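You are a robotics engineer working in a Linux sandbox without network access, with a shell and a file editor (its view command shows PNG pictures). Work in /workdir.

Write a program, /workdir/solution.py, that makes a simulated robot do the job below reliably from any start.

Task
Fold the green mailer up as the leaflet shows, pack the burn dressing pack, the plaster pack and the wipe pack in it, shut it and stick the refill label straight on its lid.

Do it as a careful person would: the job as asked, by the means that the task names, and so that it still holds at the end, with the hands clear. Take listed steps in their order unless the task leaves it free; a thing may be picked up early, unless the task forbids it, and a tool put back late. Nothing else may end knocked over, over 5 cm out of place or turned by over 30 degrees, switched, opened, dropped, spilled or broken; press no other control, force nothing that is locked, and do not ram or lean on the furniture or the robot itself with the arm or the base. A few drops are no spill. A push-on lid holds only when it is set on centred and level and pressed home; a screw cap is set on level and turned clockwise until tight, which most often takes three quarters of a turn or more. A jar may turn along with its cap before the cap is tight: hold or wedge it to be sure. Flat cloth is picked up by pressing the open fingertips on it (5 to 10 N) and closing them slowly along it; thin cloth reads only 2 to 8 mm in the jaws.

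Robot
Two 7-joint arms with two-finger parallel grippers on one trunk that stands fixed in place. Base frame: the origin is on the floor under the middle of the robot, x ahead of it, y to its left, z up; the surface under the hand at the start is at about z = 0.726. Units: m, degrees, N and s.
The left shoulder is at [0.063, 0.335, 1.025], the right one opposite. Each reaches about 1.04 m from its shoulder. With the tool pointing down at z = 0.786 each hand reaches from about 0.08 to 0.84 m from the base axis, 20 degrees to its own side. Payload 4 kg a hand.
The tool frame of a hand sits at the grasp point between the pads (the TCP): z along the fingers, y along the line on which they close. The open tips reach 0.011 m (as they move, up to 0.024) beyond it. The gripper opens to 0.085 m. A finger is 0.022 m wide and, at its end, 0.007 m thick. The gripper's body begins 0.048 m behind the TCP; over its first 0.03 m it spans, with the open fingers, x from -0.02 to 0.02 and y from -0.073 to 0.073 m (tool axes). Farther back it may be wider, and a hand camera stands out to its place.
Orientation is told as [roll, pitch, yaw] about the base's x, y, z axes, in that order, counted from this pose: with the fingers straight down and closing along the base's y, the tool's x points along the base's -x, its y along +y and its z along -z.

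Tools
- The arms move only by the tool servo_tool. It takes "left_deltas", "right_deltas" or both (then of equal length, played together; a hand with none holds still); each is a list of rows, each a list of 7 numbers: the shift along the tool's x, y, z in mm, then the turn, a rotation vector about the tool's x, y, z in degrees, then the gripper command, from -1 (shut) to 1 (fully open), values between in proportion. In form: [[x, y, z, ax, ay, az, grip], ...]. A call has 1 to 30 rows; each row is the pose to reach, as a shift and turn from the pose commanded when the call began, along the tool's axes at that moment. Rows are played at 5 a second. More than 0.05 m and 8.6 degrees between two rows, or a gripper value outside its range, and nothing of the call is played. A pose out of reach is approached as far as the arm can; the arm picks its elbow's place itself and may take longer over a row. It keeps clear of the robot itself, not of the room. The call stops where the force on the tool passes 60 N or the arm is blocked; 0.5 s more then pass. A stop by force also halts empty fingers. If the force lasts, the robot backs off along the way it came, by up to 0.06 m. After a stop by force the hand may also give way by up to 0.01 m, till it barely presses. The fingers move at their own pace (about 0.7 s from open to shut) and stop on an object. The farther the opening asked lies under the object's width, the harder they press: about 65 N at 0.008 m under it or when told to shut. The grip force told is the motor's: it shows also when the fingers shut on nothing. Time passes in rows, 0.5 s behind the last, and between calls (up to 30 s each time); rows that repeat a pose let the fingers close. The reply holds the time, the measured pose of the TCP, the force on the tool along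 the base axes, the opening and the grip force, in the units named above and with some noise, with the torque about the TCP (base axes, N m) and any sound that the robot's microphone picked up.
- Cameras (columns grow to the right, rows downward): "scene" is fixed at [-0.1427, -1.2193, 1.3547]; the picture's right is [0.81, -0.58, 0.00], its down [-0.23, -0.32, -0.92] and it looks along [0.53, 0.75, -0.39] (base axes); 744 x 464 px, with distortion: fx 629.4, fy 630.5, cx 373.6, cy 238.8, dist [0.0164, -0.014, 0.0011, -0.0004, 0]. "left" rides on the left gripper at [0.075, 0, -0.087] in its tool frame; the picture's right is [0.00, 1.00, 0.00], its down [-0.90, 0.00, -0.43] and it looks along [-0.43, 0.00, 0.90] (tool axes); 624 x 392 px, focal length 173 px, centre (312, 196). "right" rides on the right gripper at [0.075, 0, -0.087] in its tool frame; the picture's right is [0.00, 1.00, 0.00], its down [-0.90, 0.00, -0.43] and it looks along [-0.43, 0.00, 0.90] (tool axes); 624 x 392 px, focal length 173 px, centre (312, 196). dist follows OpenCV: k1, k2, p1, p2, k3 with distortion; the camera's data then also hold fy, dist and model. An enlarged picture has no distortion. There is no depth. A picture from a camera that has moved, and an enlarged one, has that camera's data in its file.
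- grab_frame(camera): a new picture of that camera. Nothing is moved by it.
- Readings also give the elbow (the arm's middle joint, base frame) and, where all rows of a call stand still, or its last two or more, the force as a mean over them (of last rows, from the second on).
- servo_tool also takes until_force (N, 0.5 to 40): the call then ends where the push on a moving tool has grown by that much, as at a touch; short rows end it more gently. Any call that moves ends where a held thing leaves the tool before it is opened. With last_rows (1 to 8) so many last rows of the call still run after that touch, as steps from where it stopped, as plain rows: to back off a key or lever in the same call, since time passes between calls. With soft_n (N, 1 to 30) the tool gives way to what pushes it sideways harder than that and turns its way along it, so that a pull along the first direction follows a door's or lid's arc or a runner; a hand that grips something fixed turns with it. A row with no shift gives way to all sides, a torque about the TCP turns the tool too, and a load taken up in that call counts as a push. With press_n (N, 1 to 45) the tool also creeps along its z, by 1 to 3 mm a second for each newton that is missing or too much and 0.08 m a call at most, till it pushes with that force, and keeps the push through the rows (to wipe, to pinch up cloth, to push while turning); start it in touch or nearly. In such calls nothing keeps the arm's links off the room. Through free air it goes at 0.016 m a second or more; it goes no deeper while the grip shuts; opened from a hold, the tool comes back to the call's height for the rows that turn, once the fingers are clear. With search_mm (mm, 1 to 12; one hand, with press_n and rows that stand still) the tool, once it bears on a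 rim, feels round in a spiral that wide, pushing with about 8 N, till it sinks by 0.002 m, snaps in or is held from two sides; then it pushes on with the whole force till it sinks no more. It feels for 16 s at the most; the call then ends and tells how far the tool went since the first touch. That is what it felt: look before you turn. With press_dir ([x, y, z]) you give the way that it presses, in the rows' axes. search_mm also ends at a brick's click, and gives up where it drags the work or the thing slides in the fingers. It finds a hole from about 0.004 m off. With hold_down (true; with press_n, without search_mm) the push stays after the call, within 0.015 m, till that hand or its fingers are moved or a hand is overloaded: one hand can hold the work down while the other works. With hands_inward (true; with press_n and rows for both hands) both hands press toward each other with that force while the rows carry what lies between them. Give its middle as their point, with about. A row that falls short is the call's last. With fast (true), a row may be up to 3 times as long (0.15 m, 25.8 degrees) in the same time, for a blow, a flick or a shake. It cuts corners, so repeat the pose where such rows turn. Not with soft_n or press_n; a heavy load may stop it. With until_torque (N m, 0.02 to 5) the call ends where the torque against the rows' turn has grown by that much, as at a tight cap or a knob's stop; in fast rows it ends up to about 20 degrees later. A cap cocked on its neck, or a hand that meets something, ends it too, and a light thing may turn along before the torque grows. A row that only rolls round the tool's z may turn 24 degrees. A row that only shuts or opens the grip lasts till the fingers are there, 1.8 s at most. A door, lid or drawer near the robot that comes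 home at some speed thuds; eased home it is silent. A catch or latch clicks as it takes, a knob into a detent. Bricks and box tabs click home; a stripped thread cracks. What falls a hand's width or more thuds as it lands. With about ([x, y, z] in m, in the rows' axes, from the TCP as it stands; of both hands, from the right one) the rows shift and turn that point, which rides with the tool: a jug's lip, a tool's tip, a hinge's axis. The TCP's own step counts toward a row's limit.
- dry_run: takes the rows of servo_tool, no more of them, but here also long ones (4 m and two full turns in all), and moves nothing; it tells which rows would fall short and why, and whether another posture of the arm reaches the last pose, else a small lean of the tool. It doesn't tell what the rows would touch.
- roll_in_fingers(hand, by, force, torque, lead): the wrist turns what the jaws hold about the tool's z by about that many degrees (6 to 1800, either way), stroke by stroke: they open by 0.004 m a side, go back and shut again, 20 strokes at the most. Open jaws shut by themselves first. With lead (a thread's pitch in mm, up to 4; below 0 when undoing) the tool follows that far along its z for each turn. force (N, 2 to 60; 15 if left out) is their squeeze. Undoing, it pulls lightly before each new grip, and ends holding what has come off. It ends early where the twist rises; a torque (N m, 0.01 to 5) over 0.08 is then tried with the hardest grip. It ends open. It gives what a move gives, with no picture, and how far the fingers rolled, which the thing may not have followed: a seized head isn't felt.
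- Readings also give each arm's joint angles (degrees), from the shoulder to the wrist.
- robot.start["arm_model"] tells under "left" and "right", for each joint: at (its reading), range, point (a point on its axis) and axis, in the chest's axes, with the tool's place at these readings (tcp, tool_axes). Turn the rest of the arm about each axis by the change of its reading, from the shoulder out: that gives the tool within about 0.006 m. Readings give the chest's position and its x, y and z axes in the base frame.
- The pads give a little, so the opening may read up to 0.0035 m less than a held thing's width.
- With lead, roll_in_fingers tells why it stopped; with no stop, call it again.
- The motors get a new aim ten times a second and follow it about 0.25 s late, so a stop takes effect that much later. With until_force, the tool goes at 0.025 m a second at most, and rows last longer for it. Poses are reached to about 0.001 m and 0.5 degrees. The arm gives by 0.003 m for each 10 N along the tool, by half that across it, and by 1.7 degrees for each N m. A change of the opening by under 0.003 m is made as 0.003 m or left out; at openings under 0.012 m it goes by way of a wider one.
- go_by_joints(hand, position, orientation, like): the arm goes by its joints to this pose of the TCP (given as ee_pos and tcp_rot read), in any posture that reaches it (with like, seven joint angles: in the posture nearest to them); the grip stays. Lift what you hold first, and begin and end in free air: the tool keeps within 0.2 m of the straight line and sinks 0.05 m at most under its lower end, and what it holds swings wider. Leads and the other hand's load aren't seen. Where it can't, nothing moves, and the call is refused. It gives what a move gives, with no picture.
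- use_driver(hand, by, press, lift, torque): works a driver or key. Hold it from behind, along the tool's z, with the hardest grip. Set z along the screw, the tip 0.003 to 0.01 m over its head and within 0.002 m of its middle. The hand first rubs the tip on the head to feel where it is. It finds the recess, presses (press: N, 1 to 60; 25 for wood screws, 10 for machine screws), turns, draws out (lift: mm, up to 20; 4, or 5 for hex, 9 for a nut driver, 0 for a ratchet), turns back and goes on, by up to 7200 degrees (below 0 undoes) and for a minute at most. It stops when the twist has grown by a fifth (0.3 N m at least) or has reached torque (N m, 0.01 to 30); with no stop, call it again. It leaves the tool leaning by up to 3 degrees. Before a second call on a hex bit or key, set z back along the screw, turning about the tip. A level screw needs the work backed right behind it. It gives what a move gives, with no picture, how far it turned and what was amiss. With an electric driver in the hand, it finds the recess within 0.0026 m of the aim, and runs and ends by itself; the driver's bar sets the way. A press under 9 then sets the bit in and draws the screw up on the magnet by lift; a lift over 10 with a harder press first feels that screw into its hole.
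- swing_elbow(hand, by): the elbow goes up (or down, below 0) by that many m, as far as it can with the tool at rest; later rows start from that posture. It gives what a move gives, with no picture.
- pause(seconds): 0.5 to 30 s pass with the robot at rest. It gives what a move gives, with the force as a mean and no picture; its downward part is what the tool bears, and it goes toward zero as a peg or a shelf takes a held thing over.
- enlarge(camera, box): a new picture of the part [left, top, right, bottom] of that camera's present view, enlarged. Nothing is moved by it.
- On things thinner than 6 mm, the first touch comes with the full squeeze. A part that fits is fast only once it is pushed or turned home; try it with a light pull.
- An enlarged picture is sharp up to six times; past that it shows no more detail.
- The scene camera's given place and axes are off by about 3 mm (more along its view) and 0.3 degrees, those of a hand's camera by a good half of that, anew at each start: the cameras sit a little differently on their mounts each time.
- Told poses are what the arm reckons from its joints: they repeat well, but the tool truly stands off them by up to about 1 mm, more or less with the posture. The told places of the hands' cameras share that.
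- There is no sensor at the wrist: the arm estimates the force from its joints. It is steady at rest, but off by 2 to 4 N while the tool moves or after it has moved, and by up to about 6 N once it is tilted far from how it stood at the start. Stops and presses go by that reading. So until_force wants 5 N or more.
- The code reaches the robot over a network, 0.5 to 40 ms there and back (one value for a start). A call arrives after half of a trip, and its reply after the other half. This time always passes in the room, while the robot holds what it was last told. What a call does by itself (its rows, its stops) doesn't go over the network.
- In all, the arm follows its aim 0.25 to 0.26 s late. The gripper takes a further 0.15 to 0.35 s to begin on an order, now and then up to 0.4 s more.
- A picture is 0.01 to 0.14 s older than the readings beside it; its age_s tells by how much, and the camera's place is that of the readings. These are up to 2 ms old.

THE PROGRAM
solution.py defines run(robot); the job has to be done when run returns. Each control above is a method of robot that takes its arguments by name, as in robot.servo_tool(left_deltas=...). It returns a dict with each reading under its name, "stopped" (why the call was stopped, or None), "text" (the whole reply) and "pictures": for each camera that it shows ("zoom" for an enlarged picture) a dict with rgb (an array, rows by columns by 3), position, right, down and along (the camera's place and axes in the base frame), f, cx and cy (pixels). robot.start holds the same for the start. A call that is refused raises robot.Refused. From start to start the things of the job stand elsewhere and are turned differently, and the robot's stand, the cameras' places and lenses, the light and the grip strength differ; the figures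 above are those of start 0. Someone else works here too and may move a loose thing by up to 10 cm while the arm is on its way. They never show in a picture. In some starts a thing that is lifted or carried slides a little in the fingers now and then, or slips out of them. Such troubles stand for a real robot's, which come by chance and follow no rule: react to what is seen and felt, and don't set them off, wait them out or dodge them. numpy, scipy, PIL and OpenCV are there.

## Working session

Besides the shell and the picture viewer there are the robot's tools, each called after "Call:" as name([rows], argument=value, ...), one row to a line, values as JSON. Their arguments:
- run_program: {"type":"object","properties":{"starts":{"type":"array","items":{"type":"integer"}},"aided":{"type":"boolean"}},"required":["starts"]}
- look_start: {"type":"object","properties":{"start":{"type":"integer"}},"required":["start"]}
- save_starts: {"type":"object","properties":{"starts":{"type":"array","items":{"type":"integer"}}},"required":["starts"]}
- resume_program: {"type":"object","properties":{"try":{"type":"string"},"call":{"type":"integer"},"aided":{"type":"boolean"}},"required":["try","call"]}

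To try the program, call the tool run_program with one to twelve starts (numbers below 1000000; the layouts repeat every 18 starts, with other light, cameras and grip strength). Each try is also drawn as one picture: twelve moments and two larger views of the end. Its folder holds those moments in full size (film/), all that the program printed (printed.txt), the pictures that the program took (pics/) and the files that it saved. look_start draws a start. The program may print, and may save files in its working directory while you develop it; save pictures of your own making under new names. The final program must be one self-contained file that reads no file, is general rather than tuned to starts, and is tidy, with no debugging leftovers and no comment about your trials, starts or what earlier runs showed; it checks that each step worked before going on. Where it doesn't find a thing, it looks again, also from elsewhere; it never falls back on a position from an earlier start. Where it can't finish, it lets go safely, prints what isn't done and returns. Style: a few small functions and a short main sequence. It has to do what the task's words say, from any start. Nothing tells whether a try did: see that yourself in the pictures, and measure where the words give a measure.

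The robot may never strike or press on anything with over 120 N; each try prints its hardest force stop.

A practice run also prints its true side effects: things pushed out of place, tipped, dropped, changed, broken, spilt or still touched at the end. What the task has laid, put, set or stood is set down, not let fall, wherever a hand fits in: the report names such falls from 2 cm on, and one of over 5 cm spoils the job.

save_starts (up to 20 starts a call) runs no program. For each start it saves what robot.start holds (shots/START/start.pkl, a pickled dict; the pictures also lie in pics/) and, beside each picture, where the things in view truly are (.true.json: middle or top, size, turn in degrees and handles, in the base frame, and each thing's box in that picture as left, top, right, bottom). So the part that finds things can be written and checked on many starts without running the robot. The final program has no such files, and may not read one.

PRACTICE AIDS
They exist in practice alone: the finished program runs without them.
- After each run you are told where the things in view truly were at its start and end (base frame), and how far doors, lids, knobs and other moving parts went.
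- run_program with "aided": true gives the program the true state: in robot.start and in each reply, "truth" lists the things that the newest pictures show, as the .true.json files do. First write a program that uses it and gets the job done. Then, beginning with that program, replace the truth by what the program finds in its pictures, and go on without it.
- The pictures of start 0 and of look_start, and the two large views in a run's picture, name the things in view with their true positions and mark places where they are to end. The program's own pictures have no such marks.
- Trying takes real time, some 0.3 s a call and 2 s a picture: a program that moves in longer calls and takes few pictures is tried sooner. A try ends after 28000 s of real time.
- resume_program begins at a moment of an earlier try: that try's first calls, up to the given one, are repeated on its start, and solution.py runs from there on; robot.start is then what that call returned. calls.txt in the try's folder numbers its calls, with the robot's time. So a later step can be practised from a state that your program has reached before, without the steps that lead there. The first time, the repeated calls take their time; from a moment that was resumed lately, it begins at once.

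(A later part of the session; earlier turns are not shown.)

```bash
cd /workdir && cat src/a_model.py src/b_motion.py
```

```text
"""Folds the green mailer, packs the three packs in it, shuts it and labels its lid.

Lengths are in mm and angles in degrees. A thing's frame is a dict with x, y, z and yaw; that
of the mailer also holds the angle of each crease. Its origin is on the table under the middle
of the base panel, with u toward the lid, v to the left and h up. Hand poses are written in such
a frame for the left hand; the right hand takes their mirror image.
"""
import contextlib
import functools
import itertools
import re

import cv2
import numpy as np
from scipy import ndimage
from scipy.spatial.transform import Rotation

LEFT, RIGHT = 1, -1
HANDS = {LEFT: "left", RIGHT: "right"}
DOWN = np.diag([-1.0, 1.0, -1.0])


class Trouble(Exception):
    """A step did not go as it should."""


def check(good, complaint):
    if not good:
        raise Trouble(complaint)


# ---------------------------------------------------------------- geometry

def vec(*values):
    return np.array(values, float)


def rot(axis, angle):
    return Rotation.from_euler(axis, angle, degrees=True).as_matrix()


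def heading(angle):
    return vec(np.cos(np.radians(angle)), np.sin(np.radians(angle)))


def azimuth(direction):
    return np.degrees(np.arctan2(direction[1], direction[0]))


def wrap(angle, period=360):
    return (angle + period / 2) % period - period / 2


def level(points, z):
    """Puts points of the plane at a height."""
    points = np.asarray(points, float)
    return np.concatenate([points, np.full(points.shape[:-1] + (1,), z)], -1)


def origin(frame):
    return vec(frame["x"], frame["y"], frame["z"])


def to_world(frame, points):
    return np.asarray(points) @ rot("z", frame["yaw"]).T + origin(frame)


def to_frame(frame, points):
    return (points - origin(frame)) @ rot("z", frame["yaw"])


def lean(camera, out=0, near=0):
    """Tool axes: fingers down, camera at an azimuth, wrist leant outward and toward the robot."""
    return rot("y", -near) @ rot("x", -out) @ rot("z", camera + 180) @ DOWN


def overreach(gap):
    """How far the fingertips stand beyond the TCP at an opening."""
    return np.sqrt(57.5 ** 2 - (gap / 2 - 5.7) ** 2) - 33


class Pose:
    """The point between the ends of the fingers, the tool's axes and the opening."""

    def __init__(self, tip, axes, gap=0):
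        self.tip, self.axes, self.gap = vec(*tip), axes, gap

    def tcp(self):
        return self.tip - self.axes[:, 2] * overreach(self.gap)

    def moved(self, *shift):
        return Pose(self.tip + shift, self.axes, self.gap)

    def backed(self, distance):
        return self.moved(*(-distance * self.axes[:, 2]))

    def opened(self, gap):
        return Pose(self.tip, self.axes, gap)

    def turned(self, turn, pivot=(0, 0, 0)):
        return Pose(turn @ (self.tip - pivot) + pivot, turn @ self.axes, self.gap)

    def mirrored(self, side=RIGHT):
        flip = np.diag([1.0, side, 1.0])
        return Pose(flip @ self.tip, flip @ self.axes @ flip, self.gap)

    def placed(self, frame, side):
        return self.mirrored(side).turned(rot("z", frame["yaw"])).moved(*origin(frame))

    def toward(self, other, part):
        turn = Rotation.from_matrix(self.axes.T @ other.axes).as_rotvec()
        return Pose(self.tip + part * (other.tip - self.tip),
                    self.axes @ Rotation.from_rotvec(part * turn).as_matrix(),
                    self.gap + part * (other.gap - self.gap))


# ---------------------------------------------------------------- the mailer's panels

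def mailer_panels():
    """For each panel: its parent, a point on its crease, the way across that, its outline."""
    def whole(half):
        return half + [(u, -v) for u, v in half[::-1]]

    panels = {
        "base": (None, None, None, whole([(-62, 98.4), (61.5, 98.4)])),
        "front": ("base", (-62, 0), (-1, 0),
                  whole([(-62, 95), (-130, 95), (-130, 11), (-122, 8), (-119, 0.1)])),
        "back": ("base", (61.5, 0), (1, 0), whole([(61.5, 95), (130.3, 95)])),
        "lid": ("back", (130.3, 0), (1, 0), whole([(130.3, 87.3), (250, 87.3)])),
        "tuck": ("lid", (250, 0), (1, 0),
                 whole([(250, 82), (292, 82), (302, 79), (309.5, 71.5), (312.5, 61)]))}
    ear = [(64.5, 95), (63.5, 110), (63.5, 148), (67, 151.5), (111.5, 151.5), (125.5, 127),
           (127.5, 95)]
    wing = [(132.5, 87), (134.5, 101), (142, 114), (159, 131), (182, 146), (221, 146), (241, 87)]
    for side, hand in HANDS.items():
        for name, parent, outline in (
                ("front_ear", "front", [(-u, v) for u, v in ear]),
                ("back_ear", "back", ear),
                ("outer", "base", [(-61.5, 98.4), (-61.5, 167.3), (61.5, 167.3), (61.5, 98.4)]),
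                ("top", hand + "_outer", [(-57, 167.3), (-57, 174.3), (57, 174.3), (57, 167.3)]),
                ("inner", hand + "_top", [(-57, 174.3), (-54.5, 239.5), (54.5, 239.5), (57, 174.3)]),
                ("wing", "lid", wing)):
            panels[f"{hand}_{name}"] = (parent, (0, side * outline[0][1]), (0, side),
                                        [(u, side * v) for u, v in outline])
    return panels


PANELS = mailer_panels()
CARD = 3.0


def panel_frames(creases):
    """The turn and the shift that take each panel's mid-plane from flat to folded."""
    frames = {"base": (np.eye(3), vec(0, 0, CARD / 2))}
    for name, (parent, point, way, _) in PANELS.items():
        if parent:
            fold = cv2.Rodrigues(vec(way[1], -way[0], 0) * np.radians(creases.get(name, 0)))[0]
            turn, shift = frames[parent]
            point = vec(*point, 0)
            frames[name] = (turn @ fold, shift + turn @ (point - fold @ point))
    return frames


def tip_extent(axes, direction):
    """How far the ends of the shut fingers reach from their middle in a direction."""
    return abs(direction @ axes) @ (11, 4, 0)


def pushing(panel, spot, axes, **creases):
    """The pose in which shut fingers touch a spot on a panel's outer face."""
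    turn, shift = panel_frames(creases)[panel]
    return Pose(turn @ vec(*spot, -CARD / 2 - tip_extent(axes, turn[:, 2])) + shift, axes)


def pinching(panel, spot, flat_axes, **creases):
    """The pose of a hand that pinched a spot of the flat blank and went along with the panel."""
    turn, shift = panel_frames(creases)[panel]
    return Pose((*spot, 0), flat_axes).turned(turn).moved(*shift)


# ---------------------------------------------------------------- moving

class Arm:
    """One arm's kinematics, for many postures at a time."""

    def __init__(self, start, side):
        model, chest = start["arm_model"][HANDS[side]], vec(*start["chest position"])
        self.side = side
        self.zero, self.limits = vec(*model["at"]), vec(*model["range"])
        self.points, self.axes = (chest + model["point"]) * 1000, vec(*model["axis"])
        self.tcp, self.tool = (chest + model["tcp"]) * 1000, vec(*model["tool_axes"]).T

    def follow(self, postures, pose, rounds=2):
        """Takes postures to a pose by the least turn of the joints, as the servo does."""
        for _ in range(rounds):
            turn, shift, points, axes = np.tile(np.eye(3), (len(postures), 1, 1)), 0, [], []
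            for point, axis, angle in zip(self.points, self.axes, (postures - self.zero).T):
                points.append(turn @ point + shift)
                axes.append(turn @ axis)
                turn = turn @ Rotation.from_rotvec(np.outer(angle, axis), degrees=True).as_matrix()
                shift = points[-1] - turn @ point
            tcp, points, axes = turn @ self.tcp + shift, np.stack(points, 1), np.stack(axes, 1)
            effect = np.concatenate([np.cross(axes, tcp[:, None] - points) / 1000, axes], 2)
            twist = Rotation.from_matrix(pose.axes @ (turn @ self.tool).swapaxes(1, 2))
            miss = np.hstack([(pose.tcp() - tcp) / 1000, twist.as_rotvec()])
            gram = effect.swapaxes(1, 2) @ effect + 1e-4 * np.eye(6)
            step = np.degrees(effect @ np.linalg.solve(gram, miss[..., None]))[..., 0]
            postures = postures + step / np.maximum(1, abs(step).max(1, keepdims=True) / 25)
        return postures, points[:, 3], np.linalg.norm(miss, axis=1) * 1000

    def postures(self, pose):
        """Postures that reach a pose, with the elbow swung about and the wrist bent either way."""
        upper, fore, hand = np.linalg.norm(np.diff([*self.points[1:6:2], self.tcp], axis=0), axis=1)
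        reach = (pose.tcp() - hand * pose.axes[:, 2] - self.points[1]) * (1, self.side, 1)
        span = np.linalg.norm(reach)
        bend = np.degrees(np.arccos(np.clip((span**2 - upper**2 - fore**2) / 2 / upper / fore, -1, 1)))
        slope = azimuth((reach[2], np.hypot(*reach[:2]))) - azimuth((upper, 0) + fore * heading(bend))
        swings = Rotation.from_rotvec(np.outer(range(-81, 82, 3), reach / span), degrees=True)
        shoulders = swings * Rotation.from_euler("ZY", (azimuth(reach), slope), degrees=True)
        wrists = (shoulders * Rotation.from_euler("y", bend, degrees=True)).inv()
        wrists = wrists * Rotation.from_matrix(pose.mirrored(self.side).axes @ rot("z", 180))
        found = np.c_[shoulders.as_euler("ZYZ", degrees=True) * (-1, 1, 1), [bend] * len(swings),
                      wrists.as_euler("ZYZ", degrees=True)]
        return wrap(np.r_[found, found * (1, 1, 1, 1, 1, -1, 1) + (0, 0, 0, 0, 180, 0, 180)])

    def rehearse(self, path, now, elbow_room):
        """The posture to begin a path in that keeps farthest from all limits, and its margin."""
        first = postures = self.follow(self.postures(path[0]), path[0])[0]
        margin = np.full(len(first), 22.0)
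        for row in fill_in({0: [path[0], *path]}, 20, 6)[0]:
            postures, elbow, miss = self.follow(postures, row)
            spare = np.minimum(postures - self.limits[:, 0], self.limits[:, 1] - postures)
            margin = np.min([margin, spare.min(1), abs(postures[:, 5]), elbow_room(elbow) / 4,
                             postures[:, 3] - 12, np.where(miss < 30, 99, -99)], 0)
        best = np.argmax(margin - 0.02 * np.linalg.norm(first - now, axis=1))
        return first[best], margin[best]


def fill_in(paths, step, turn=8):
    """Cuts paths of equal length into rows that are short enough, in step with each other."""
    rows = {side: [] for side in paths}
    for legs in zip(*(zip(path, path[1:]) for path in paths.values())):
        count = int(np.ceil(max(
            max(np.linalg.norm(b.tip - a.tip) / step, 1,
                np.degrees(Rotation.from_matrix(a.axes.T @ b.axes).magnitude()) / turn)
            for a, b in legs) - 1e-6))
        for side, (a, b) in zip(paths, legs):
            rows[side] += [a.toward(b, (k + 1) / count) for k in range(count)]
    return rows


class Rig:
    """The robot, with the poses last asked of its hands and what they hold."""

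    def __init__(self, robot):
        self.robot, self.reply = robot, robot.start
        self.arms = {side: Arm(robot.start, side) for side in HANDS}
        self.aim = {side: self.measured(side, self.gap(side)) for side in HANDS}
        self.holding, self.clicks = {}, 0
        self.table_z, self.width = 726, {LEFT: 500, RIGHT: 750}

    def call(self, control, **arguments):
        try:
            self.reply = {**self.reply, **getattr(self.robot, control)(**arguments)}
        except self.robot.Refused as refusal:
            raise Trouble(f"{control} was refused: {refusal}") from None
        self.clicks += self.reply["text"].count("click")
        return self.reply

    def reading(self, side, name):
        return np.array(self.reply[f"{HANDS[side]}_{name}"], float)

    def gap(self, side):
        return float(self.reading(side, "finger_gap")) * 1000

    def holds(self, side):
        return self.gap(side) > self.holding[side] and self.reading(side, "grasp_force") > 1

    def measured(self, side, gap):
        axes = rot("xyz", self.reading(side, "tcp_rot")) @ DOWN
        return Pose(self.reading(side, "ee_pos") * 1000, axes, gap).backed(-overreach(gap))

    def wait(self, seconds):
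        self.call("pause", seconds=seconds)

    def play(self, rows, **options):
        """One servo call. Gives the number of rows that are dealt with."""
        def delta(aim, pose):
            turn = Rotation.from_matrix(aim.axes.T @ pose.axes).as_rotvec(degrees=True)
            shift = (pose.tcp() - aim.tcp()) @ aim.axes
            return vec(*shift, *turn, np.clip(pose.gap / 42.5 - 1, -1, 1)).round(4).tolist()

        for side, poses in rows.items():
            options[HANDS[side] + "_deltas"] = [delta(self.aim[side], pose) for pose in poses]
        reply = self.call("servo_tool", **options)
        stopped, short = reply["stopped"], "out of reach" in reply["text"]
        for side, poses in rows.items():
            astray = stopped or short or "press_n" in options
            self.aim[side] = self.measured(side, poses[-1].gap) if astray else poses[-1]
        check(all(map(self.holds, self.holding)), "the hold slipped")
        if stopped and "left the tool" in reply["text"]:
            return max(int(re.search(r"stopped in row (\d+)", reply["text"])[1]) - 2, 0)
        check(not stopped, f"a move stopped: {stopped}")
        for side, poses in rows.items():
            check(not short or np.linalg.norm(self.aim[side].tip - poses[-1].tip) < 10,
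                  "a pose is out of reach")
        return len(poses)

    def follow(self, paths, step=35, turn=8, **options):
        """Moves hands through poses of the base frame; paths maps a side to its poses."""
        count = max(map(len, paths.values()))
        paths = {side: path + path[-1:] * (count - len(path)) for side, path in paths.items()}
        while all(paths.values()):
            rows = fill_in({side: [self.aim[side], *paths[side]] for side in paths}, step, turn)
            done = self.play({side: rows[side][:30] for side in rows}, **options)
            paths = {side: rows[side][done:] for side in rows}

    def move(self, frame, paths, **options):
        """Moves hands through poses of a thing's frame."""
        self.follow({side: [pose.placed(frame, side) for pose in path]
                     for side, path in paths.items()}, **options)

    def jaws(self, side, gap):
        """Sets the opening in one step, with the TCP at rest."""
        aim = self.aim[side]
        self.play({side: [aim.backed(overreach(aim.gap) - overreach(gap)).opened(gap)] * 3})

    def feel(self, side, depth):
        """Lowers shut fingers till they touch, and gives the height of what they touched."""
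        try:
            self.follow({side: [self.aim[side].moved(0, 0, -depth)]}, step=2, until_force=7)
        except Trouble:
            touch = self.aim[side]
            return touch.tip[2] - tip_extent(touch.axes, vec(0, 0, 1))
        raise Trouble("the fingers touched nothing")

    def prepare(self, frame, side, path):
        self.approach(side, [pose.placed(frame, side) for pose in path], frame["y"])

    def rehearse(self, side, path, work_y):
        def elbow_room(elbow):
            return np.min([self.width[side] - side * elbow[:, 1] - 50,
                           side * (elbow[:, 1] - 0.6 * work_y) - 30,
                           elbow[:, 2] - self.table_z - 120], 0)

        return self.arms[side].rehearse(path, self.reading(side, "joint angles"), elbow_room)

    def approach(self, side, path, work_y=0):
        """Goes to the first pose of a path, in a posture from which the rest can be followed."""
        first, (posture, _) = path[0].opened(self.aim[side].gap), self.rehearse(side, path, work_y)
        self.call("go_by_joints", hand=HANDS[side], position=(first.tcp() / 1000).tolist(),
                  orientation=Rotation.from_matrix(first.axes @ DOWN).as_euler(
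                      "xyz", degrees=True).tolist(), like=posture.tolist())
        self.aim[side] = self.measured(side, first.gap) if self.reply["stopped"] else first
        check(not self.reply["stopped"], "the arm was stopped on its way")

    def pinch(self, frame, grips, gap, distance, aside=(0, 0, 0)):
        """Comes onto card along the fingers and shuts the jaws; grips maps a side to a pose."""
        wide = {side: pose.opened(gap).moved(*aside) for side, pose in grips.items()}
        self.move(frame, {side: [wide[side].backed(distance)] for side in grips})
        self.move(frame, {side: [wide[side]] for side in grips}, until_force=10)
        self.move(frame, {side: [wide[side].toward(pose, 0.5)] + [pose] * 4
                          for side, pose in grips.items()})
        for side in grips:
            check(1.5 < self.gap(side) < 5, "the jaws missed the card")
        self.holding.update(dict.fromkeys(grips, 1.5))

    def release(self, sides, gap, distance):
        """Opens the jaws and backs off along the fingers."""
        for side in sides:
            self.holding.pop(side, None)
        self.follow({side: [self.aim[side].opened(gap)] * 4 for side in sides})
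        self.follow({side: [self.aim[side].backed(distance)] for side in sides}, step=15)

    def let_go(self):
        """Sets down whatever is held and lifts both hands clear of the work."""
        held, self.holding = [side for side in self.holding if self.holds(side)], {}
        for side in held:
            with contextlib.suppress(Trouble):
                self.feel(side, self.aim[side].tip[2] - self.table_z)
        for side in HANDS:
            if self.aim[side].tip[2] < self.table_z + 280:
                with contextlib.suppress(Trouble):
                    self.release([side], min(self.gap(side) + 20, 85) * (self.gap(side) > 0.2), 60)
                with contextlib.suppress(Trouble):
                    rise = self.table_z + 310 - self.aim[side].tip[2]
                    self.follow({side: [self.aim[side].moved(0, 0, rise)]}, step=20)
```

```bash
cd /workdir && cat src/c_vision.py src/d_slide.py
```

```text
# ---------------------------------------------------------------- seeing

CELL = 4.0
GRID = np.stack(np.meshgrid(np.arange(240, 1040, CELL), np.arange(-900, 900, CELL),
                            indexing="ij"), -1)


def cells(points):
    index = ((points[..., :2] - GRID[0, 0]) / CELL).round().astype(int)
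    return tuple(np.moveaxis(index.clip(0, np.subtract(GRID.shape[:2], 1)), -1, 0))


def patch(us, vs, count=12):
    """Points spread over a rectangle."""
    return level(np.stack(np.meshgrid(np.linspace(*us, count), np.linspace(*vs, count)), -1), 0)


class View:
    """A hand camera's picture. Its colours are log ratios, counted from those of the table."""

    def __init__(self, picture, table_z, tint=None):
        self.eye, self.focal = vec(*picture["position"]) * 1000, picture["f"]
        self.axes = vec(picture["right"], picture["down"], picture["along"])
        self.centre = vec(picture["cx"], picture["cy"]) - 0.5
        r, g, b = cv2.split(np.log(cv2.GaussianBlur(picture["rgb"].astype("f4"), (0, 0), 0.7) + 3))
        self.colours = np.dstack([r - g, b - g, (r + g + b) / 3])
        self.tint = self.table_tint(table_z) if tint is None else tint
        self.colours -= self.tint
        red, blue, light = cv2.split(self.colours)
        green = np.clip(8 * np.minimum(-red - 0.2, 0.1 - blue - 0.35 * red), -1, 1)
        green[(light < -1.2) & (green < 0.5) | (light < -2.4)] = 0
        self.scores = {"green": green,
                       "warm": np.where(light > -1.7, np.tanh(5 * (red - 0.12)), -1),
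                       "blue": np.where(light > -1.7, np.tanh(6 * (blue - 0.25 * red - 0.3)), -1)}

    def table_tint(self, table_z):
        seen = self.sample(self.colours, patch((460, 840), (-700, 500), 80) + (0, 0, table_z))
        seen = seen[(seen[..., 0] > -0.2) & (seen[..., 2] > 4)]
        check(len(seen), "the table is not in view")
        tint = np.median(seen, 0)
        for _ in range(5):
            apart = np.linalg.norm((seen - tint)[:, :2], axis=1)
            tint = np.median(seen[apart <= np.median(apart)], 0)
        return tint

    def project(self, points):
        seen = (points - self.eye) @ self.axes.T
        return self.centre + self.focal * seen[..., :2] / np.maximum(seen[..., 2:], 10)

    def sample(self, image, points):
        return cv2.remap(image, self.project(points).astype("f4"), None, cv2.INTER_LINEAR,
                         borderValue=(np.nan,) * 3)

    def cover(self, colour, outlines):
        """How much of a colour the near faces of some cards take in, less the other colours."""
        mask = np.zeros(self.colours.shape[:2], "u1")
        for outline in outlines:
            normal = np.linalg.svd(outline - outline[0])[2][2]
            face = outline + normal * np.sign((self.eye - outline[0]) @ normal) * CARD / 2
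            cv2.fillPoly(mask, [(self.project(face) * 16).round().astype("i4")], 255, cv2.LINE_AA, 4)
        return float((mask * self.scores[colour]).sum(dtype=float))


def snapshot(rig, side, around=None):
    """A hand camera's view, enlarged on some points if they are given."""
    view = View(rig.call("grab_frame", camera=HANDS[side])["pictures"][HANDS[side]], rig.table_z)
    if around is None:
        return view
    spots, size = view.project(around).reshape(-1, 2), vec(*view.colours.shape[1::-1])
    corners = np.r_[(spots.min(0) - 12).clip(0, size - 60), (spots.max(0) + 12).clip(60, size)]
    reply = rig.call("enlarge", camera=HANDS[side], box=corners.astype(int).tolist())
    return View(reply["pictures"]["zoom"], rig.table_z, view.tint)


def overview(rig, side, y, x=520):
    """Takes a hand high over the table and looks down."""
    rig.approach(side, [Pose((x, y, rig.table_z + 350), lean(0, 0, 15))])
    rig.jaws(side, 0)
    return snapshot(rig, side)


def mailer_outlines(box):
    frames = panel_frames(box)
    return [to_world(box, level(panel[3], 0) @ frames[name][0].T + frames[name][1])
            for name, panel in PANELS.items()]


def search(views, colour, shape, z, allowed=True):
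    """Tries a flat shape all over the table in every turn; gives its best frame and mean score."""
    plan = np.max([np.nan_to_num(view.sample(view.scores[colour], level(GRID, z)), nan=-0.5)
                   for view in views], 0)
    plan, found = np.where(allowed, plan, -1), []
    for yaw in range(-180, 180, 6):
        stamp = np.zeros((161, 161), "f4")
        for outline in shape(dict(x=0, y=0, z=0, yaw=yaw)):
            cv2.fillPoly(stamp, [(outline[:, 1::-1] / CELL + 80).round().astype("i4")], 1)
        match = cv2.filter2D(plan, -1, stamp / stamp.sum(), borderType=cv2.BORDER_CONSTANT)
        found.append((match.max(), *GRID.reshape(-1, 2)[match.argmax()], yaw))
    score, x, y, yaw = max(found)
    return dict(x=x, y=y, z=z, yaw=yaw), score


def fit(views, colour, shape, frame, rounds=5, **steps):
    """Changes a frame's values, by ever smaller steps, till its shape covers a colour best."""
    def score(trial):
        outlines = shape(trial)
        return sum(view.cover(colour, outlines) for view in views)

    steps, best = {"x": 6, "y": 6, "yaw": 3, **steps}, score(frame)
    for scale in 0.5 ** np.arange(rounds):
        before = None
        while frame != before:
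            before = frame
            for name, sign in itertools.product(steps, (scale, -scale)):
                trial = {**frame, name: frame[name] + sign * steps[name]}
                if (value := score(trial)) > best:
                    frame, best = trial, value
    return {**frame, "cover": best}


def look(rig, box, **creases):
    """Measures the mailer's place and its loose creases, beginning with the angles given."""
    box.update(creases)
    loose = {crease: 32 for crease in PANELS if crease in box and crease not in box["fixed"]}
    for _ in range(3):
        before = origin(box)
        views = [snapshot(rig, side, np.vstack(mailer_outlines(box))) for side in HANDS]
        match = functools.partial(fit, views, "green", mailer_outlines)
        rough = match(box, 2), match(box, 3, x=0, y=0, yaw=0, **loose)
        box.update(max((match(frame, 6, **loose) for frame in rough), key=lambda f: f["cover"]))
        if np.linalg.norm(origin(box) - before) < 20:
            return
    raise Trouble("the mailer is not to be seen")


def find_printed(views, colour, length, width, z, allowed):
    """Finds a thing by its coloured band. The frame is the band's, with the white part at -u."""
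    def band(frame):
        corners = patch((-width / 2, width / 2), (-length / 2, length / 2), 2)
        return [to_world(frame, corners.reshape(4, 3)[[0, 1, 3, 2]])]

    def colours(frame, us):
        spots = to_world(frame, patch(us, (-0.4 * length, 0.4 * length), 30))
        return np.nan_to_num(views[0].sample(views[0].colours, spots)).reshape(-1, 3).T

    def whiteness(frame):
        light = colours(frame, (-width / 2 - 20, -width / 2 - 4))[2]
        return np.percentile(light, 85) + light.std() / 3

    frame, score = search(views, colour, band, z, allowed)
    if score < 0.2:
        return None
    frame = fit(views, colour, band, frame)
    red, blue, _ = colours(frame, (-width / 3, width / 3)).mean(1)
    frame["hue"] = azimuth((red + 0.05, blue - 0.13))
    return max(frame, {**frame, "yaw": wrap(frame["yaw"] + 180)}, key=whiteness)


def near(frame, us, vs):
    """The cells of the table that lie within these distances of a frame's origin."""
    return (abs(to_frame(frame, level(GRID, 0))[..., :2]) < (us, vs)).all(-1)


# ---------------------------------------------------------------- the table

class Bench:
    """The table top as seen from above: its front edge and the room that is left on it."""

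    def __init__(self, views, box):
        blank = np.zeros(GRID.shape[:2], "u1")
        for outline in mailer_outlines(box):
            cv2.fillPoly(blank, [np.stack(cells(outline)[::-1], 1).astype("i4")], 1)
        blank = ndimage.binary_dilation(blank, iterations=3)
        red, blue, light = np.moveaxis([view.sample(cv2.GaussianBlur(view.colours, (0, 0), 1),
                                                    level(GRID, box["z"])) for view in views], 3, 0)
        foreign = np.where((light < -1.1) | (red > 0.2), 1, np.clip((blue - red) / 0.16, 0, 1))
        foreign[:, blank] = np.nan
        rise = np.nansum(sum(np.roll(foreign, k, 1) - np.roll(foreign, -k, 1) for k in (1, 3)), 0)
        line = level(np.outer(np.arange(-480, 480, CELL), (0, 1)), 0)
        self.edge = max((dict(x=x, y=0, z=0, yaw=yaw) for x in range(340, 500, 2)
                         for yaw in np.arange(-14, 14, 0.4)),
                        key=lambda edge: rise[cells(to_world(edge, line))].sum())
        taken = (np.fmin.reduce(foreign) > 0.45) & (self.depth(GRID) > 10)
        taken = ndimage.binary_opening(ndimage.binary_fill_holes(taken), np.ones((5, 5)))
        self.room = ndimage.distance_transform_edt(~taken) * CELL
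        bare = GRID[(np.fmin.reduce(foreign) < 0.3) & (abs(self.depth(GRID) - 60) < 40)][:, 1]
        self.left_end = np.percentile(bare, 99)

    def depth(self, points):
        return (points[..., :2] - (self.edge["x"], 0)) @ heading(self.edge["yaw"])

    def clearance(self, frame, points):
        return self.room[cells(to_world(frame, points))].min()

    def best_place(self, places, footprint, best_y=0):
        """Of the places with room enough for a footprint, the handiest."""
        return max(places, key=lambda place: min(self.clearance({**place, "z": 0}, footprint), 40)
                   - 0.05 * abs(place["y"] - best_y))

    def place_at_edge(self):
        spots = to_world(self.edge, [(130 - OVERHANG, v, 0) for v in range(-300, 300, 4)])
        return self.best_place([dict(x=x, y=y, yaw=self.edge["yaw"]) for x, y, _ in spots],
                               np.vstack([RIM, RIM + (40, 0, 0)]))

    def place_for_side(self, side):
        places = [dict(x=np.clip(63 + np.sqrt(660 ** 2 - (335 + abs(y)) ** 2), 520, 600), y=y, yaw=0)
                  for y in range(-240, 200, 4)]
        return self.best_place([{**place, "x": place["x"] + max(
            80 - self.depth(vec(place["x"], place["y"])), 0)} for place in places],
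            patch((-70, 70), (-70, 320) if side == LEFT else (-225, 225), 40))

    def place_for_lid(self):
        return self.best_place([dict(x=630, y=y, yaw=0) for y in range(-200, 200, 4)],
                               patch((-70, 70), (-110, 130), 20), -44)

    def way(self, box, goal):
        """Frames that take the flat blank to a goal, round whatever else is on the table."""
        def middle(frame):
            return vec(frame["x"], frame["y"]) + 58 * heading(frame["yaw"])

        shift, turn = middle(goal) - middle(box), wrap(goal["yaw"] - box["yaw"])
        count = int(max(abs(turn) / 4, np.linalg.norm(shift) / 10)) + 2
        detours = patch((-120, 120), (-120, 120), 31)[..., :2]
        costs, stages = [], []
        for part in [0] * 5 + [*np.linspace(0, 1, count)] + [1] * 3:
            yaw = box["yaw"] + part * turn
            spots = middle(box) + part * shift + detours - 58 * heading(yaw)
            rim, notches = (spots[..., None, :] + points[:, :2] @ rot("z", yaw)[:2, :2].T
                            for points in (RIM, NOTCHES))
            cost = (np.maximum(25 - self.room[cells(rim)].min(-1), 0) ** 2
                    + np.maximum(110 - self.depth(spots + 58 * heading(yaw)), 0) ** 2
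                    + np.maximum(15 - self.depth(notches).min(-1), 0)
                    + 0.2 * np.linalg.norm(detours, axis=-1))
            costs.append(cost + ndimage.minimum_filter(costs[-1], 3) if costs
                         else 1e9 * abs(detours).sum(-1))
            stages.append((spots, yaw))
        way, index = [], (15, 15)
        for cost, (spots, yaw) in zip(costs[::-1], stages[::-1]):
            steps = abs(detours - detours[index]).max(-1) < (9 if way else 1)
            index = np.unravel_index(np.where(steps, cost, np.inf).argmin(), cost.shape)
            way.insert(0, dict(x=spots[index][0], y=spots[index][1], yaw=yaw))
        return way


OVERHANG = 36
RIM = level(np.vstack([np.linspace(corner, following, 6) for *_, outline in PANELS.values()
                       for corner, following in zip(outline, outline[1:] + outline[:1])]), 0)
NOTCHES = vec(*itertools.product((-61.5, 61.5), (-151.5, 151.5)))


def survey(rig):
    """Finds the flat blank and maps the table."""
    for x in (520, 600, 440):
        sides = sorted(HANDS, key=lambda side: side * rig.aim[side].tip[1])
        views = [overview(rig, side, 220 * side, x) for side in sides]
        box, score = search(views, "green", mailer_outlines, rig.table_z)
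        if score > 0.6:
            box = fit(views, "green", mailer_outlines, box, z=4)
            bench = Bench(views, box)
            rig.table_z, rig.width[LEFT] = box["z"], bench.left_end
            return bench, {**box, "fixed": set()}
    raise Trouble("the flat mailer is not to be seen")


def in_notch(frame, side, notch, slack, height):
    """The pose, in the base frame, of a fingertip in a corner between an ear and a side wall."""
    corner = to_world(frame, (*side * notch, height))
    reach = corner[:2] - (63, 335 * side)
    axes = rot("z", azimuth(reach)) @ lean(-90 * side, 0, max(np.linalg.norm(reach) - 640, 0) / 5.5)
    ways = rot("z", frame["yaw"]).T * vec(*np.sign(side * notch), 1)[:, None]
    return Pose(corner + (tip_extent(axes, ways) + (slack, slack, 0)) @ ways, axes)


def slide_blank(rig, bench, box):
    """Two fingertips in opposite notches slide the blank till its front wall overhangs the edge."""
    def stretch(notch):
        askew = [abs(wrap(azimuth(notch) + frame["yaw"] - 90)) for frame in way]
        count = np.argmax(vec(*askew, 180) > 72)
        return count, -max(askew[:count + 1])

    def fingers(*stops):
        return {side: [in_notch({**box, **frame}, side, notch, *rest) for frame, *rest in stops]
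                for side in HANDS}

    goal = bench.place_at_edge()
    for _ in range(6):
        way = bench.way(box, goal)
        notch = max(NOTCHES, key=stretch)
        way = way[:stretch(notch)[0]]
        slide = [(frame, 1.2, -1) for frame in way + way[-1:] * 2]
        leave = [(way[-1], 6, 1), (way[-1], 6, 30), (way[-1], 6, 200)]
        paths = fingers((box, 12, 200), (box, 12, 0), *slide, *leave)
        for side in sorted(HANDS, key=lambda side: -side * paths[side][0].tip[1]):
            rig.approach(side, paths[side], box["y"])
        rig.follow(fingers((box, 12, 120)))
        look(rig, box)
        if np.hypot(box["x"] - way[0]["x"], box["y"] - way[0]["y"]) > 8:
            continue
        rig.follow(fingers((box, 12, 12)))
        rig.table_z = box["z"] = np.mean([rig.feel(side, 25) for side in HANDS])
        rig.follow(fingers((box, 12, -1), (box, 1.2, -1)), step=5)
        rig.follow(fingers(*slide), step=9)
        rig.follow(fingers(*leave))
        look(rig, box)
        if (np.hypot(box["x"] - goal["x"], box["y"] - goal["y"]) < 8
                and abs(wrap(box["yaw"] - goal["yaw"])) < 3):
            box["yaw"] = wrap(box["yaw"])
            return
    raise Trouble("the blank does not come to the table's edge")
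```

```bash
cd /workdir && cat src/e_fold.py src/f_packs.py
```

```text
# ---------------------------------------------------------------- folding the mailer

HOLD = Pose((-62, 45, 42), lean(-90, 30))


def aloft(axes, gap=0):
    """A pose beside the mailer and higher than its open lid."""
    return Pose((-20, 230, 310), axes, gap)


def square(box, *creases):
    """Notes that these creases are now held at a right angle."""
    box.update(dict.fromkeys(creases, 90), fixed=box["fixed"].union(creases))


def hold_front(rig, box, side):
    """Pinches the front wall and stands it upright, which holds the whole mailer."""
    way = [aloft(lean(-90, 20, 15), 60), HOLD.opened(60).backed(80)]
    rig.prepare(box, side, way + [HOLD])
    rig.move(box, {side: way})
    rig.pinch(box, {side: HOLD}, 60, 40, aside=(-60 * heading(box["front"])[0], 0, 0))


def leave_front(rig, box, side):
    rig.release([side], 50, 60)
    rig.move(box, {side: [aloft(lean(-90, 20, 15))]})


def press_down(rig, box, side, way, force):
    """Takes a hand along a way and leaves it pressing down at the end."""
    rig.prepare(box, side, way)
    rig.move(box, {side: way})
    rig.move(box, {side: way[-1:] * 6}, press_n=force, hold_down=True,
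             press_dir=(-way[-1].mirrored(side).axes[2]).tolist())


def fold_front(rig, bench, box):
    """One hand presses on the base; the other comes up under the overhanging front wall."""
    lifter = RIGHT if box["y"] > 0 else LEFT
    ramp, pressing = lean(0, 0, 35), lean(-90, 30)

    def under_edge(angle, depth):
        edge = vec(-62, 30, 0) + rot("y", angle) @ (-68, 0, 0)
        return Pose(edge + ramp @ (-11, 0, depth), ramp)

    def on_face(angle, near):
        return pushing("front", (-119, 30), lean(0, 0, near), front=angle)

    press = Pose((50, 50, CARD + 1 + tip_extent(pressing, vec(0, 0, 1))), pressing)
    down = [aloft(lean(-90, 20, 15)), press.moved(0, 0, 40), press.moved(0, 0, 9), press]
    come = [aloft(lean(0, 0, 10)), Pose((-100, 60, 130), lean(0, 0, 15)),
            Pose((-155, 30, 40), ramp), Pose((-155, 30, -25), ramp)]
    fold = ([under_edge(-4, 18)] + [under_edge(a, 18 - a / 8) for a in range(0, 56, 5)]
            + [on_face(a, np.interp(a, (60, 110), (35, 15))) for a in range(62, 147, 7)])
    leave = [on_face(a, 15) for a in range(140, 60, -10)] + [Pose((-115, 30, 55), lean(0, 0, 15))]
    rig.prepare(box, lifter, come + fold + leave + come[1::-1])
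    press_down(rig, box, -lifter, down, 35)
    rig.move(box, {lifter: come})
    rig.move(box, {lifter: fold}, step=8)
    rig.wait(10)
    rig.move(box, {lifter: leave}, step=12)
    rig.move(box, {lifter: come[1::-1], -lifter: [press.moved(0, 0, 90), down[0]]})
    look(rig, box, front=78)
    check(box["front"] > 60, "the front wall does not stand")


def fold_back(rig, bench, box):
    """The left hand tips the blank up; the right takes a back ear and creases the wall by it."""
    def offered(pose, back):
        pose = pose.turned(rot("x", np.interp(back, (0, 55), (15, 0))), (0, -200, 0))
        turn = rot("z", box["yaw"] + np.interp(back, (0, 90), (26, 0)))
        return pose.turned(turn).moved(np.interp(back, (0, 90), (5, 35)), 0, 0)

    def on_ear(back, ear=0):
        return offered(pinching("left_back_ear", (104, 126), rot("y", 90) @ lean(-90, 65),
                                back=back, left_back_ear=ear), back)

    fold = [on_ear(a, np.interp(a, (120, 150), (0, -35)))
            for a in np.linspace(box.setdefault("back", 0), 150, 16)]
    come = [fold[0].opened(45).backed(60).moved(*shift) for shift in ((-80, 0, 200), (0, 0, 40))]
    ease = [on_ear(*angles) for angles in ((140, -20), (130, 0), (120, 10), (105, 5), (92, 0))]
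    leave = [ease[-1].backed(90), aloft(lean(-90, 30, 10))]
    hold_front(rig, box, LEFT)
    rig.prepare(box, RIGHT, come + fold + ease + leave)
    rig.move(box, {RIGHT: come})
    rig.move(box, {LEFT: [offered(HOLD.mirrored(), 0).mirrored()]}, turn=3)
    rig.pinch(box, {RIGHT: fold[0]}, 45, 45)
    leave_front(rig, box, LEFT)
    rig.move(box, {RIGHT: fold}, turn=5)
    rig.wait(10)
    rig.move(box, {RIGHT: ease}, turn=5)
    rig.release([RIGHT], 40, 55)
    rig.move(box, {RIGHT: leave})
    box.update(x=box["x"] + 35, yaw=0)
    look(rig, box, back=85, front=77)
    check(box["back"] > 65, "the back wall does not stand")


def carry(rig, box, side, place):
    """Slides the mailer, held by its front wall, to another place."""
    box.update(place)
    rig.move(box, {side: [HOLD]}, step=12, turn=3)


def fold_ears(rig, bench, box, side):
    """Sweeps both ears of a side far inward with a fingertip, so that they spring back square."""
    def front(angle):
        return pushing("left_front_ear", (-98, 140), lean(-90, 10 - angle / 16),
                       front=90, left_front_ear=angle)

    def back(angle):
        axes = lean(np.interp(angle, (30, 140), (0, 80)), np.interp(angle, (55, 165), (45, 5)),
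                    np.interp(angle, (0, 50, 165), (-10, 5, 24)))
        return pushing("left_back_ear", (82, 140), axes, left_back_ear=angle,
                       back=np.interp(angle, (0, 30, 90, 165), (88, 92, 86, 80)))

    sweep = [*range(0, 166, 15), *[165] * 12, 150, 120, 90, 70]
    come = [aloft(lean(-90, 10, 10)), front(0).moved(-25, 0, 70)]
    fold = ([front(0).moved(-25, 0, 0)] + [front(a) for a in sweep] + [front(70).moved(0, 10, 70)]
            + [back(0).moved(*shift) for shift in ((0, 70, 50), (35, 45, 10), (35, 0, 0))]
            + [back(a) for a in sweep] + [back(70).moved(-20, 60, 60)])
    leave = [aloft(lean(0, 25, 15))]
    hold_front(rig, box, -side)
    carry(rig, box, -side, bench.place_for_side(side))
    rig.prepare(box, side, come + fold + leave)
    rig.move(box, {side: come})
    rig.move(box, {side: fold}, step=13)
    rig.move(box, {side: leave})
    leave_front(rig, box, -side)
    ears = {f"{HANDS[side]}_{wall}_ear": 90 for wall in ("front", "back")}
    look(rig, box, front=box["front"], back=box["back"], **ears)
    check(all(box[ear] > 50 for ear in ears), "an ear still stands out")


def across(out):
    """Tool axes with the jaws across a side wall, leaning clear of the lid."""
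    return rot("x", -out) @ lean(0, 0, 15)


def raise_side(rig, bench, box, side):
    """One hand tips the mailer up; the other takes the end of the side wall and creases it."""
    pivot, tilt = (200, 12) if side == RIGHT else (100, 18)

    def tipped(pose, outer):
        return pose.turned(rot("x", tilt * max(1 - outer / 35, 0)), (0, -pivot, 0))

    def on_wall(outer, bend=0):
        return tipped(pinching("left_inner", (-12, 222), across(90), left_outer=outer,
                               left_top=bend / 2, left_inner=bend / 2), outer)

    angles = (0, 9, 18, 27, 35, 45, 55, 65, 75, 85, 92, 95)
    come = [aloft(across(45)), on_wall(0).opened(45).backed(45).moved(0, 0, 40)]
    fold = [on_wall(a, min(a / 7, 5, 95 - a)) for a in angles]
    hold = [tipped(HOLD.mirrored(), a).mirrored() for a in angles]
    ease = [on_wall(a) for a in (85, 75, 65, 58)]
    leave = [aloft(across(25))]
    hold_front(rig, box, -side)
    rig.prepare(box, side, come + fold + ease + leave)
    rig.move(box, {side: come})
    rig.move(box, {-side: hold[:1]}, turn=4)
    rig.pinch(box, {side: fold[0]}, 45, 35)
    rig.move(box, {side: fold, -side: hold}, turn=5)
    rig.wait(4)
    rig.move(box, {side: ease}, turn=5)
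    rig.release([side], 40, 40)
    rig.move(box, {side: leave})
    leave_front(rig, box, -side)
    outer = HANDS[side] + "_outer"
    look(rig, box, front=box["front"], back=box["back"], **{outer: 48})
    check(box[outer] > 30, "the side wall does not stand")


def stand_back_wall(rig, box, side):
    """Pushes the back wall upright by the tuck flap, so that the side wall can pass its ear."""
    axes = lean(-90, 50)
    behind = 95 + 200 * heading(box["back"])[0]
    come = [aloft(lean(-90, 40, 10)), Pose((behind, 140, 250), axes), Pose((behind, 60, 195), axes)]
    push = [Pose((u, 60, 203), axes) for u in (45, 50, 55, 60, 65, 75)]
    leave = [Pose((75, 140, 250), axes), come[0]]
    rig.prepare(box, side, come + push + leave)
    rig.move(box, {side: come})
    rig.move(box, {side: push}, step=10)
    rig.move(box, {side: leave})


def roll_side(rig, bench, box, side):
    """Open jaws roll the inner wall over the ears and squeeze it in; then its top is pressed."""
    def jaw(v, h, out, gap):
        return Pose(vec(-12, v, h) + across(out)[:, 1] * gap / 2, across(out), gap)

    hand = HANDS[side]
    end = vec(-12, 98, 0) + vec(0, *heading(box[hand + "_outer"])) * 144
    come = [aloft(across(45), 30), Pose(end + (0, 35, 30), across(45), 30),
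            Pose(np.maximum(end + (0, 35, -40), (-12, 0, 30)), across(50), 30)]
    roll = [jaw(*row) for row in (
        (150, 36, 66, 64), (125, 37, 66, 64), (101, 37, 62, 64), (100, 36, 45, 64),
        (100, 35, 35, 60), (100, 32, 25, 52), (100, 28, 18, 45), (100, 22, 12, 40),
        (100, 17, 5, 36), (100, 15, 0, 32), (100, 15, 0, 22), (100, 15, 0, 10),
        *[(98.5, 15, 0, 7)] * 6)]
    free = [Pose((-12, 95, 15), across(0), 26).backed(way) for way in (0, 0, 0, 80)]
    seat = [Pose((-10, 96, h), lean(-40, 0, 15)) for h in (90, 68, 68, 68, 90)]
    leave = [seat[-1].moved(0, 50, 80), aloft(across(20))]
    box.setdefault(hand + "_inner", 0)
    hold_front(rig, box, -side)
    if side == RIGHT:
        stand_back_wall(rig, box, side)
    rig.prepare(box, side, come + roll + free + seat + leave)
    rig.clicks = 0
    rig.move(box, {side: come})
    rig.move(box, {side: roll}, step=7, turn=4)
    rig.move(box, {side: free + seat[:1]}, step=20)
    rig.move(box, {side: seat}, step=4)
    rig.move(box, {side: leave})
    leave_front(rig, box, -side)
    check(rig.clicks, "the side wall's tabs did not click home")
    square(box, "front", "back",
           *(f"{hand}_{part}" for part in ("front_ear", "back_ear", "outer", "top", "inner")))
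    look(rig, box)


def centre_box(rig, bench, box):
    """Slides the box to where both hands can work on its lid."""
    place = bench.place_for_lid()
    hold_front(rig, box, RIGHT)
    carry(rig, box, RIGHT, place)
    leave_front(rig, box, RIGHT)
    look(rig, box)
    check(np.hypot(box["x"] - place["x"], box["y"] - place["y"]) < 20, "the box did not come along")



# ---------------------------------------------------------------- packing

PACKS = (("warm", 96, 52), ("warm", 88, 50), ("blue", 82, 54))
PACK_HEIGHT, TRAY_FLOOR = 16, 4


def see_pack(view, box, number, allowed):
    """A pack's frame, with u along it and away from the right shoulder, or None."""
    colour, length, width = PACKS[number]
    band = find_printed([view], colour, length, width / 2, box["z"] + TRAY_FLOOR + PACK_HEIGHT,
                        allowed & ~near(box, 75, 110))
    if band:
        x, y, _ = to_world(band, (-width / 4, 0, 0))
        outward = azimuth((x - 63, y + 335))
        return {**band, "x": x, "y": y, "z": box["z"] + TRAY_FLOOR,
                "yaw": outward + wrap(band["yaw"] + 90 - outward, 180)}


def find_pack(rig, bench, box, number):
    """Of two packs in warm colours, the redder is the burn dressing."""
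    alike = sum(other[0] == PACKS[number][0] for other in PACKS[number:])
    for y, x in ((-400, 520), (-280, 600), (-520, 480), (-150, 450)):
        view, allowed, found = overview(rig, RIGHT, y, x), abs(bench.depth(GRID) - 240) < 240, []
        while len(found) < alike and (pack := see_pack(view, box, number, allowed)):
            found.append(pack)
            allowed &= ~near(pack, 60, 36)
        if len(found) == alike:
            return max(found, key=lambda pack: pack["hue"])
    raise Trouble("the pack is not to be seen")


def grip_lightly(rig, side, width):
    """Shuts the jaws a little farther each time, till they just hold a light carton."""
    for gap in np.arange(width - 0.6, width - 5, -0.6):
        rig.jaws(side, gap + 7)
        rig.jaws(side, gap)
        if rig.reading(side, "grasp_force") > 3:
            rig.holding[side] = gap - 5
            return gap
    raise Trouble("the jaws missed the pack")


def put_in(rig, bench, box, number):
    """The right hand stacks a pack in the middle of the box."""
    def at(u, v, h, gap=74):
        return Pose((u, v, h + 8.5), lean(0, 0, 22), gap)

    pack, floor = find_pack(rig, bench, box, number), CARD + PACK_HEIGHT * number
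    bring = [(-45, 190, 84), (-45, 0, 84), (1, 0, 80)]
    for height in (150, 150, 150):
        path = ([at(0, 0, h).placed(pack, RIGHT) for h in (height, 0, 84)]
                + [at(*spot).placed(box, RIGHT) for spot in (*bring, (1, 0, floor))])
        rig.approach(RIGHT, path, pack["y"])
        rig.move(pack, {RIGHT: [at(0, 0, 70)]})
        before, pack = pack, see_pack(snapshot(rig, RIGHT), box, number, near(pack, 70, 45))
        check(pack, "the pack is no longer there")
        if np.linalg.norm(origin(pack) - origin(before)) < 12:
            break
    rig.move(pack, {RIGHT: [at(0, 0, 25)]})
    rig.move(pack, {RIGHT: [at(0, 0, 0)]}, until_force=8)
    gap = grip_lightly(rig, RIGHT, PACKS[number][2])
    rig.move(pack, {RIGHT: [at(0, 0, 84, gap)]}, step=15)
    rig.move(box, {RIGHT: [at(*spot, gap) for spot in bring]}, step=25)
    rig.move(box, {RIGHT: [at(1, 0, floor + 6, gap)]}, until_force=8)
    rig.move(box, {RIGHT: [at(1, 0, floor - 2, gap)]}, step=4)
    rig.holding.clear()
    rig.jaws(RIGHT, gap + 14)
    rig.move(box, {RIGHT: [at(*spot, gap + 14) for spot in ((1, 0, 90), (-30, 0, 130))]}, step=20)
    colour, length, width = PACKS[number]
    inside = find_printed([snapshot(rig, RIGHT)], colour, length, width / 2,
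                          box["z"] + floor + PACK_HEIGHT, near(box, 65, 95))
    rig.move(box, {RIGHT: [at(-45, 230, 200, gap + 14)]})
    check(inside, "the pack is not in the box")
```

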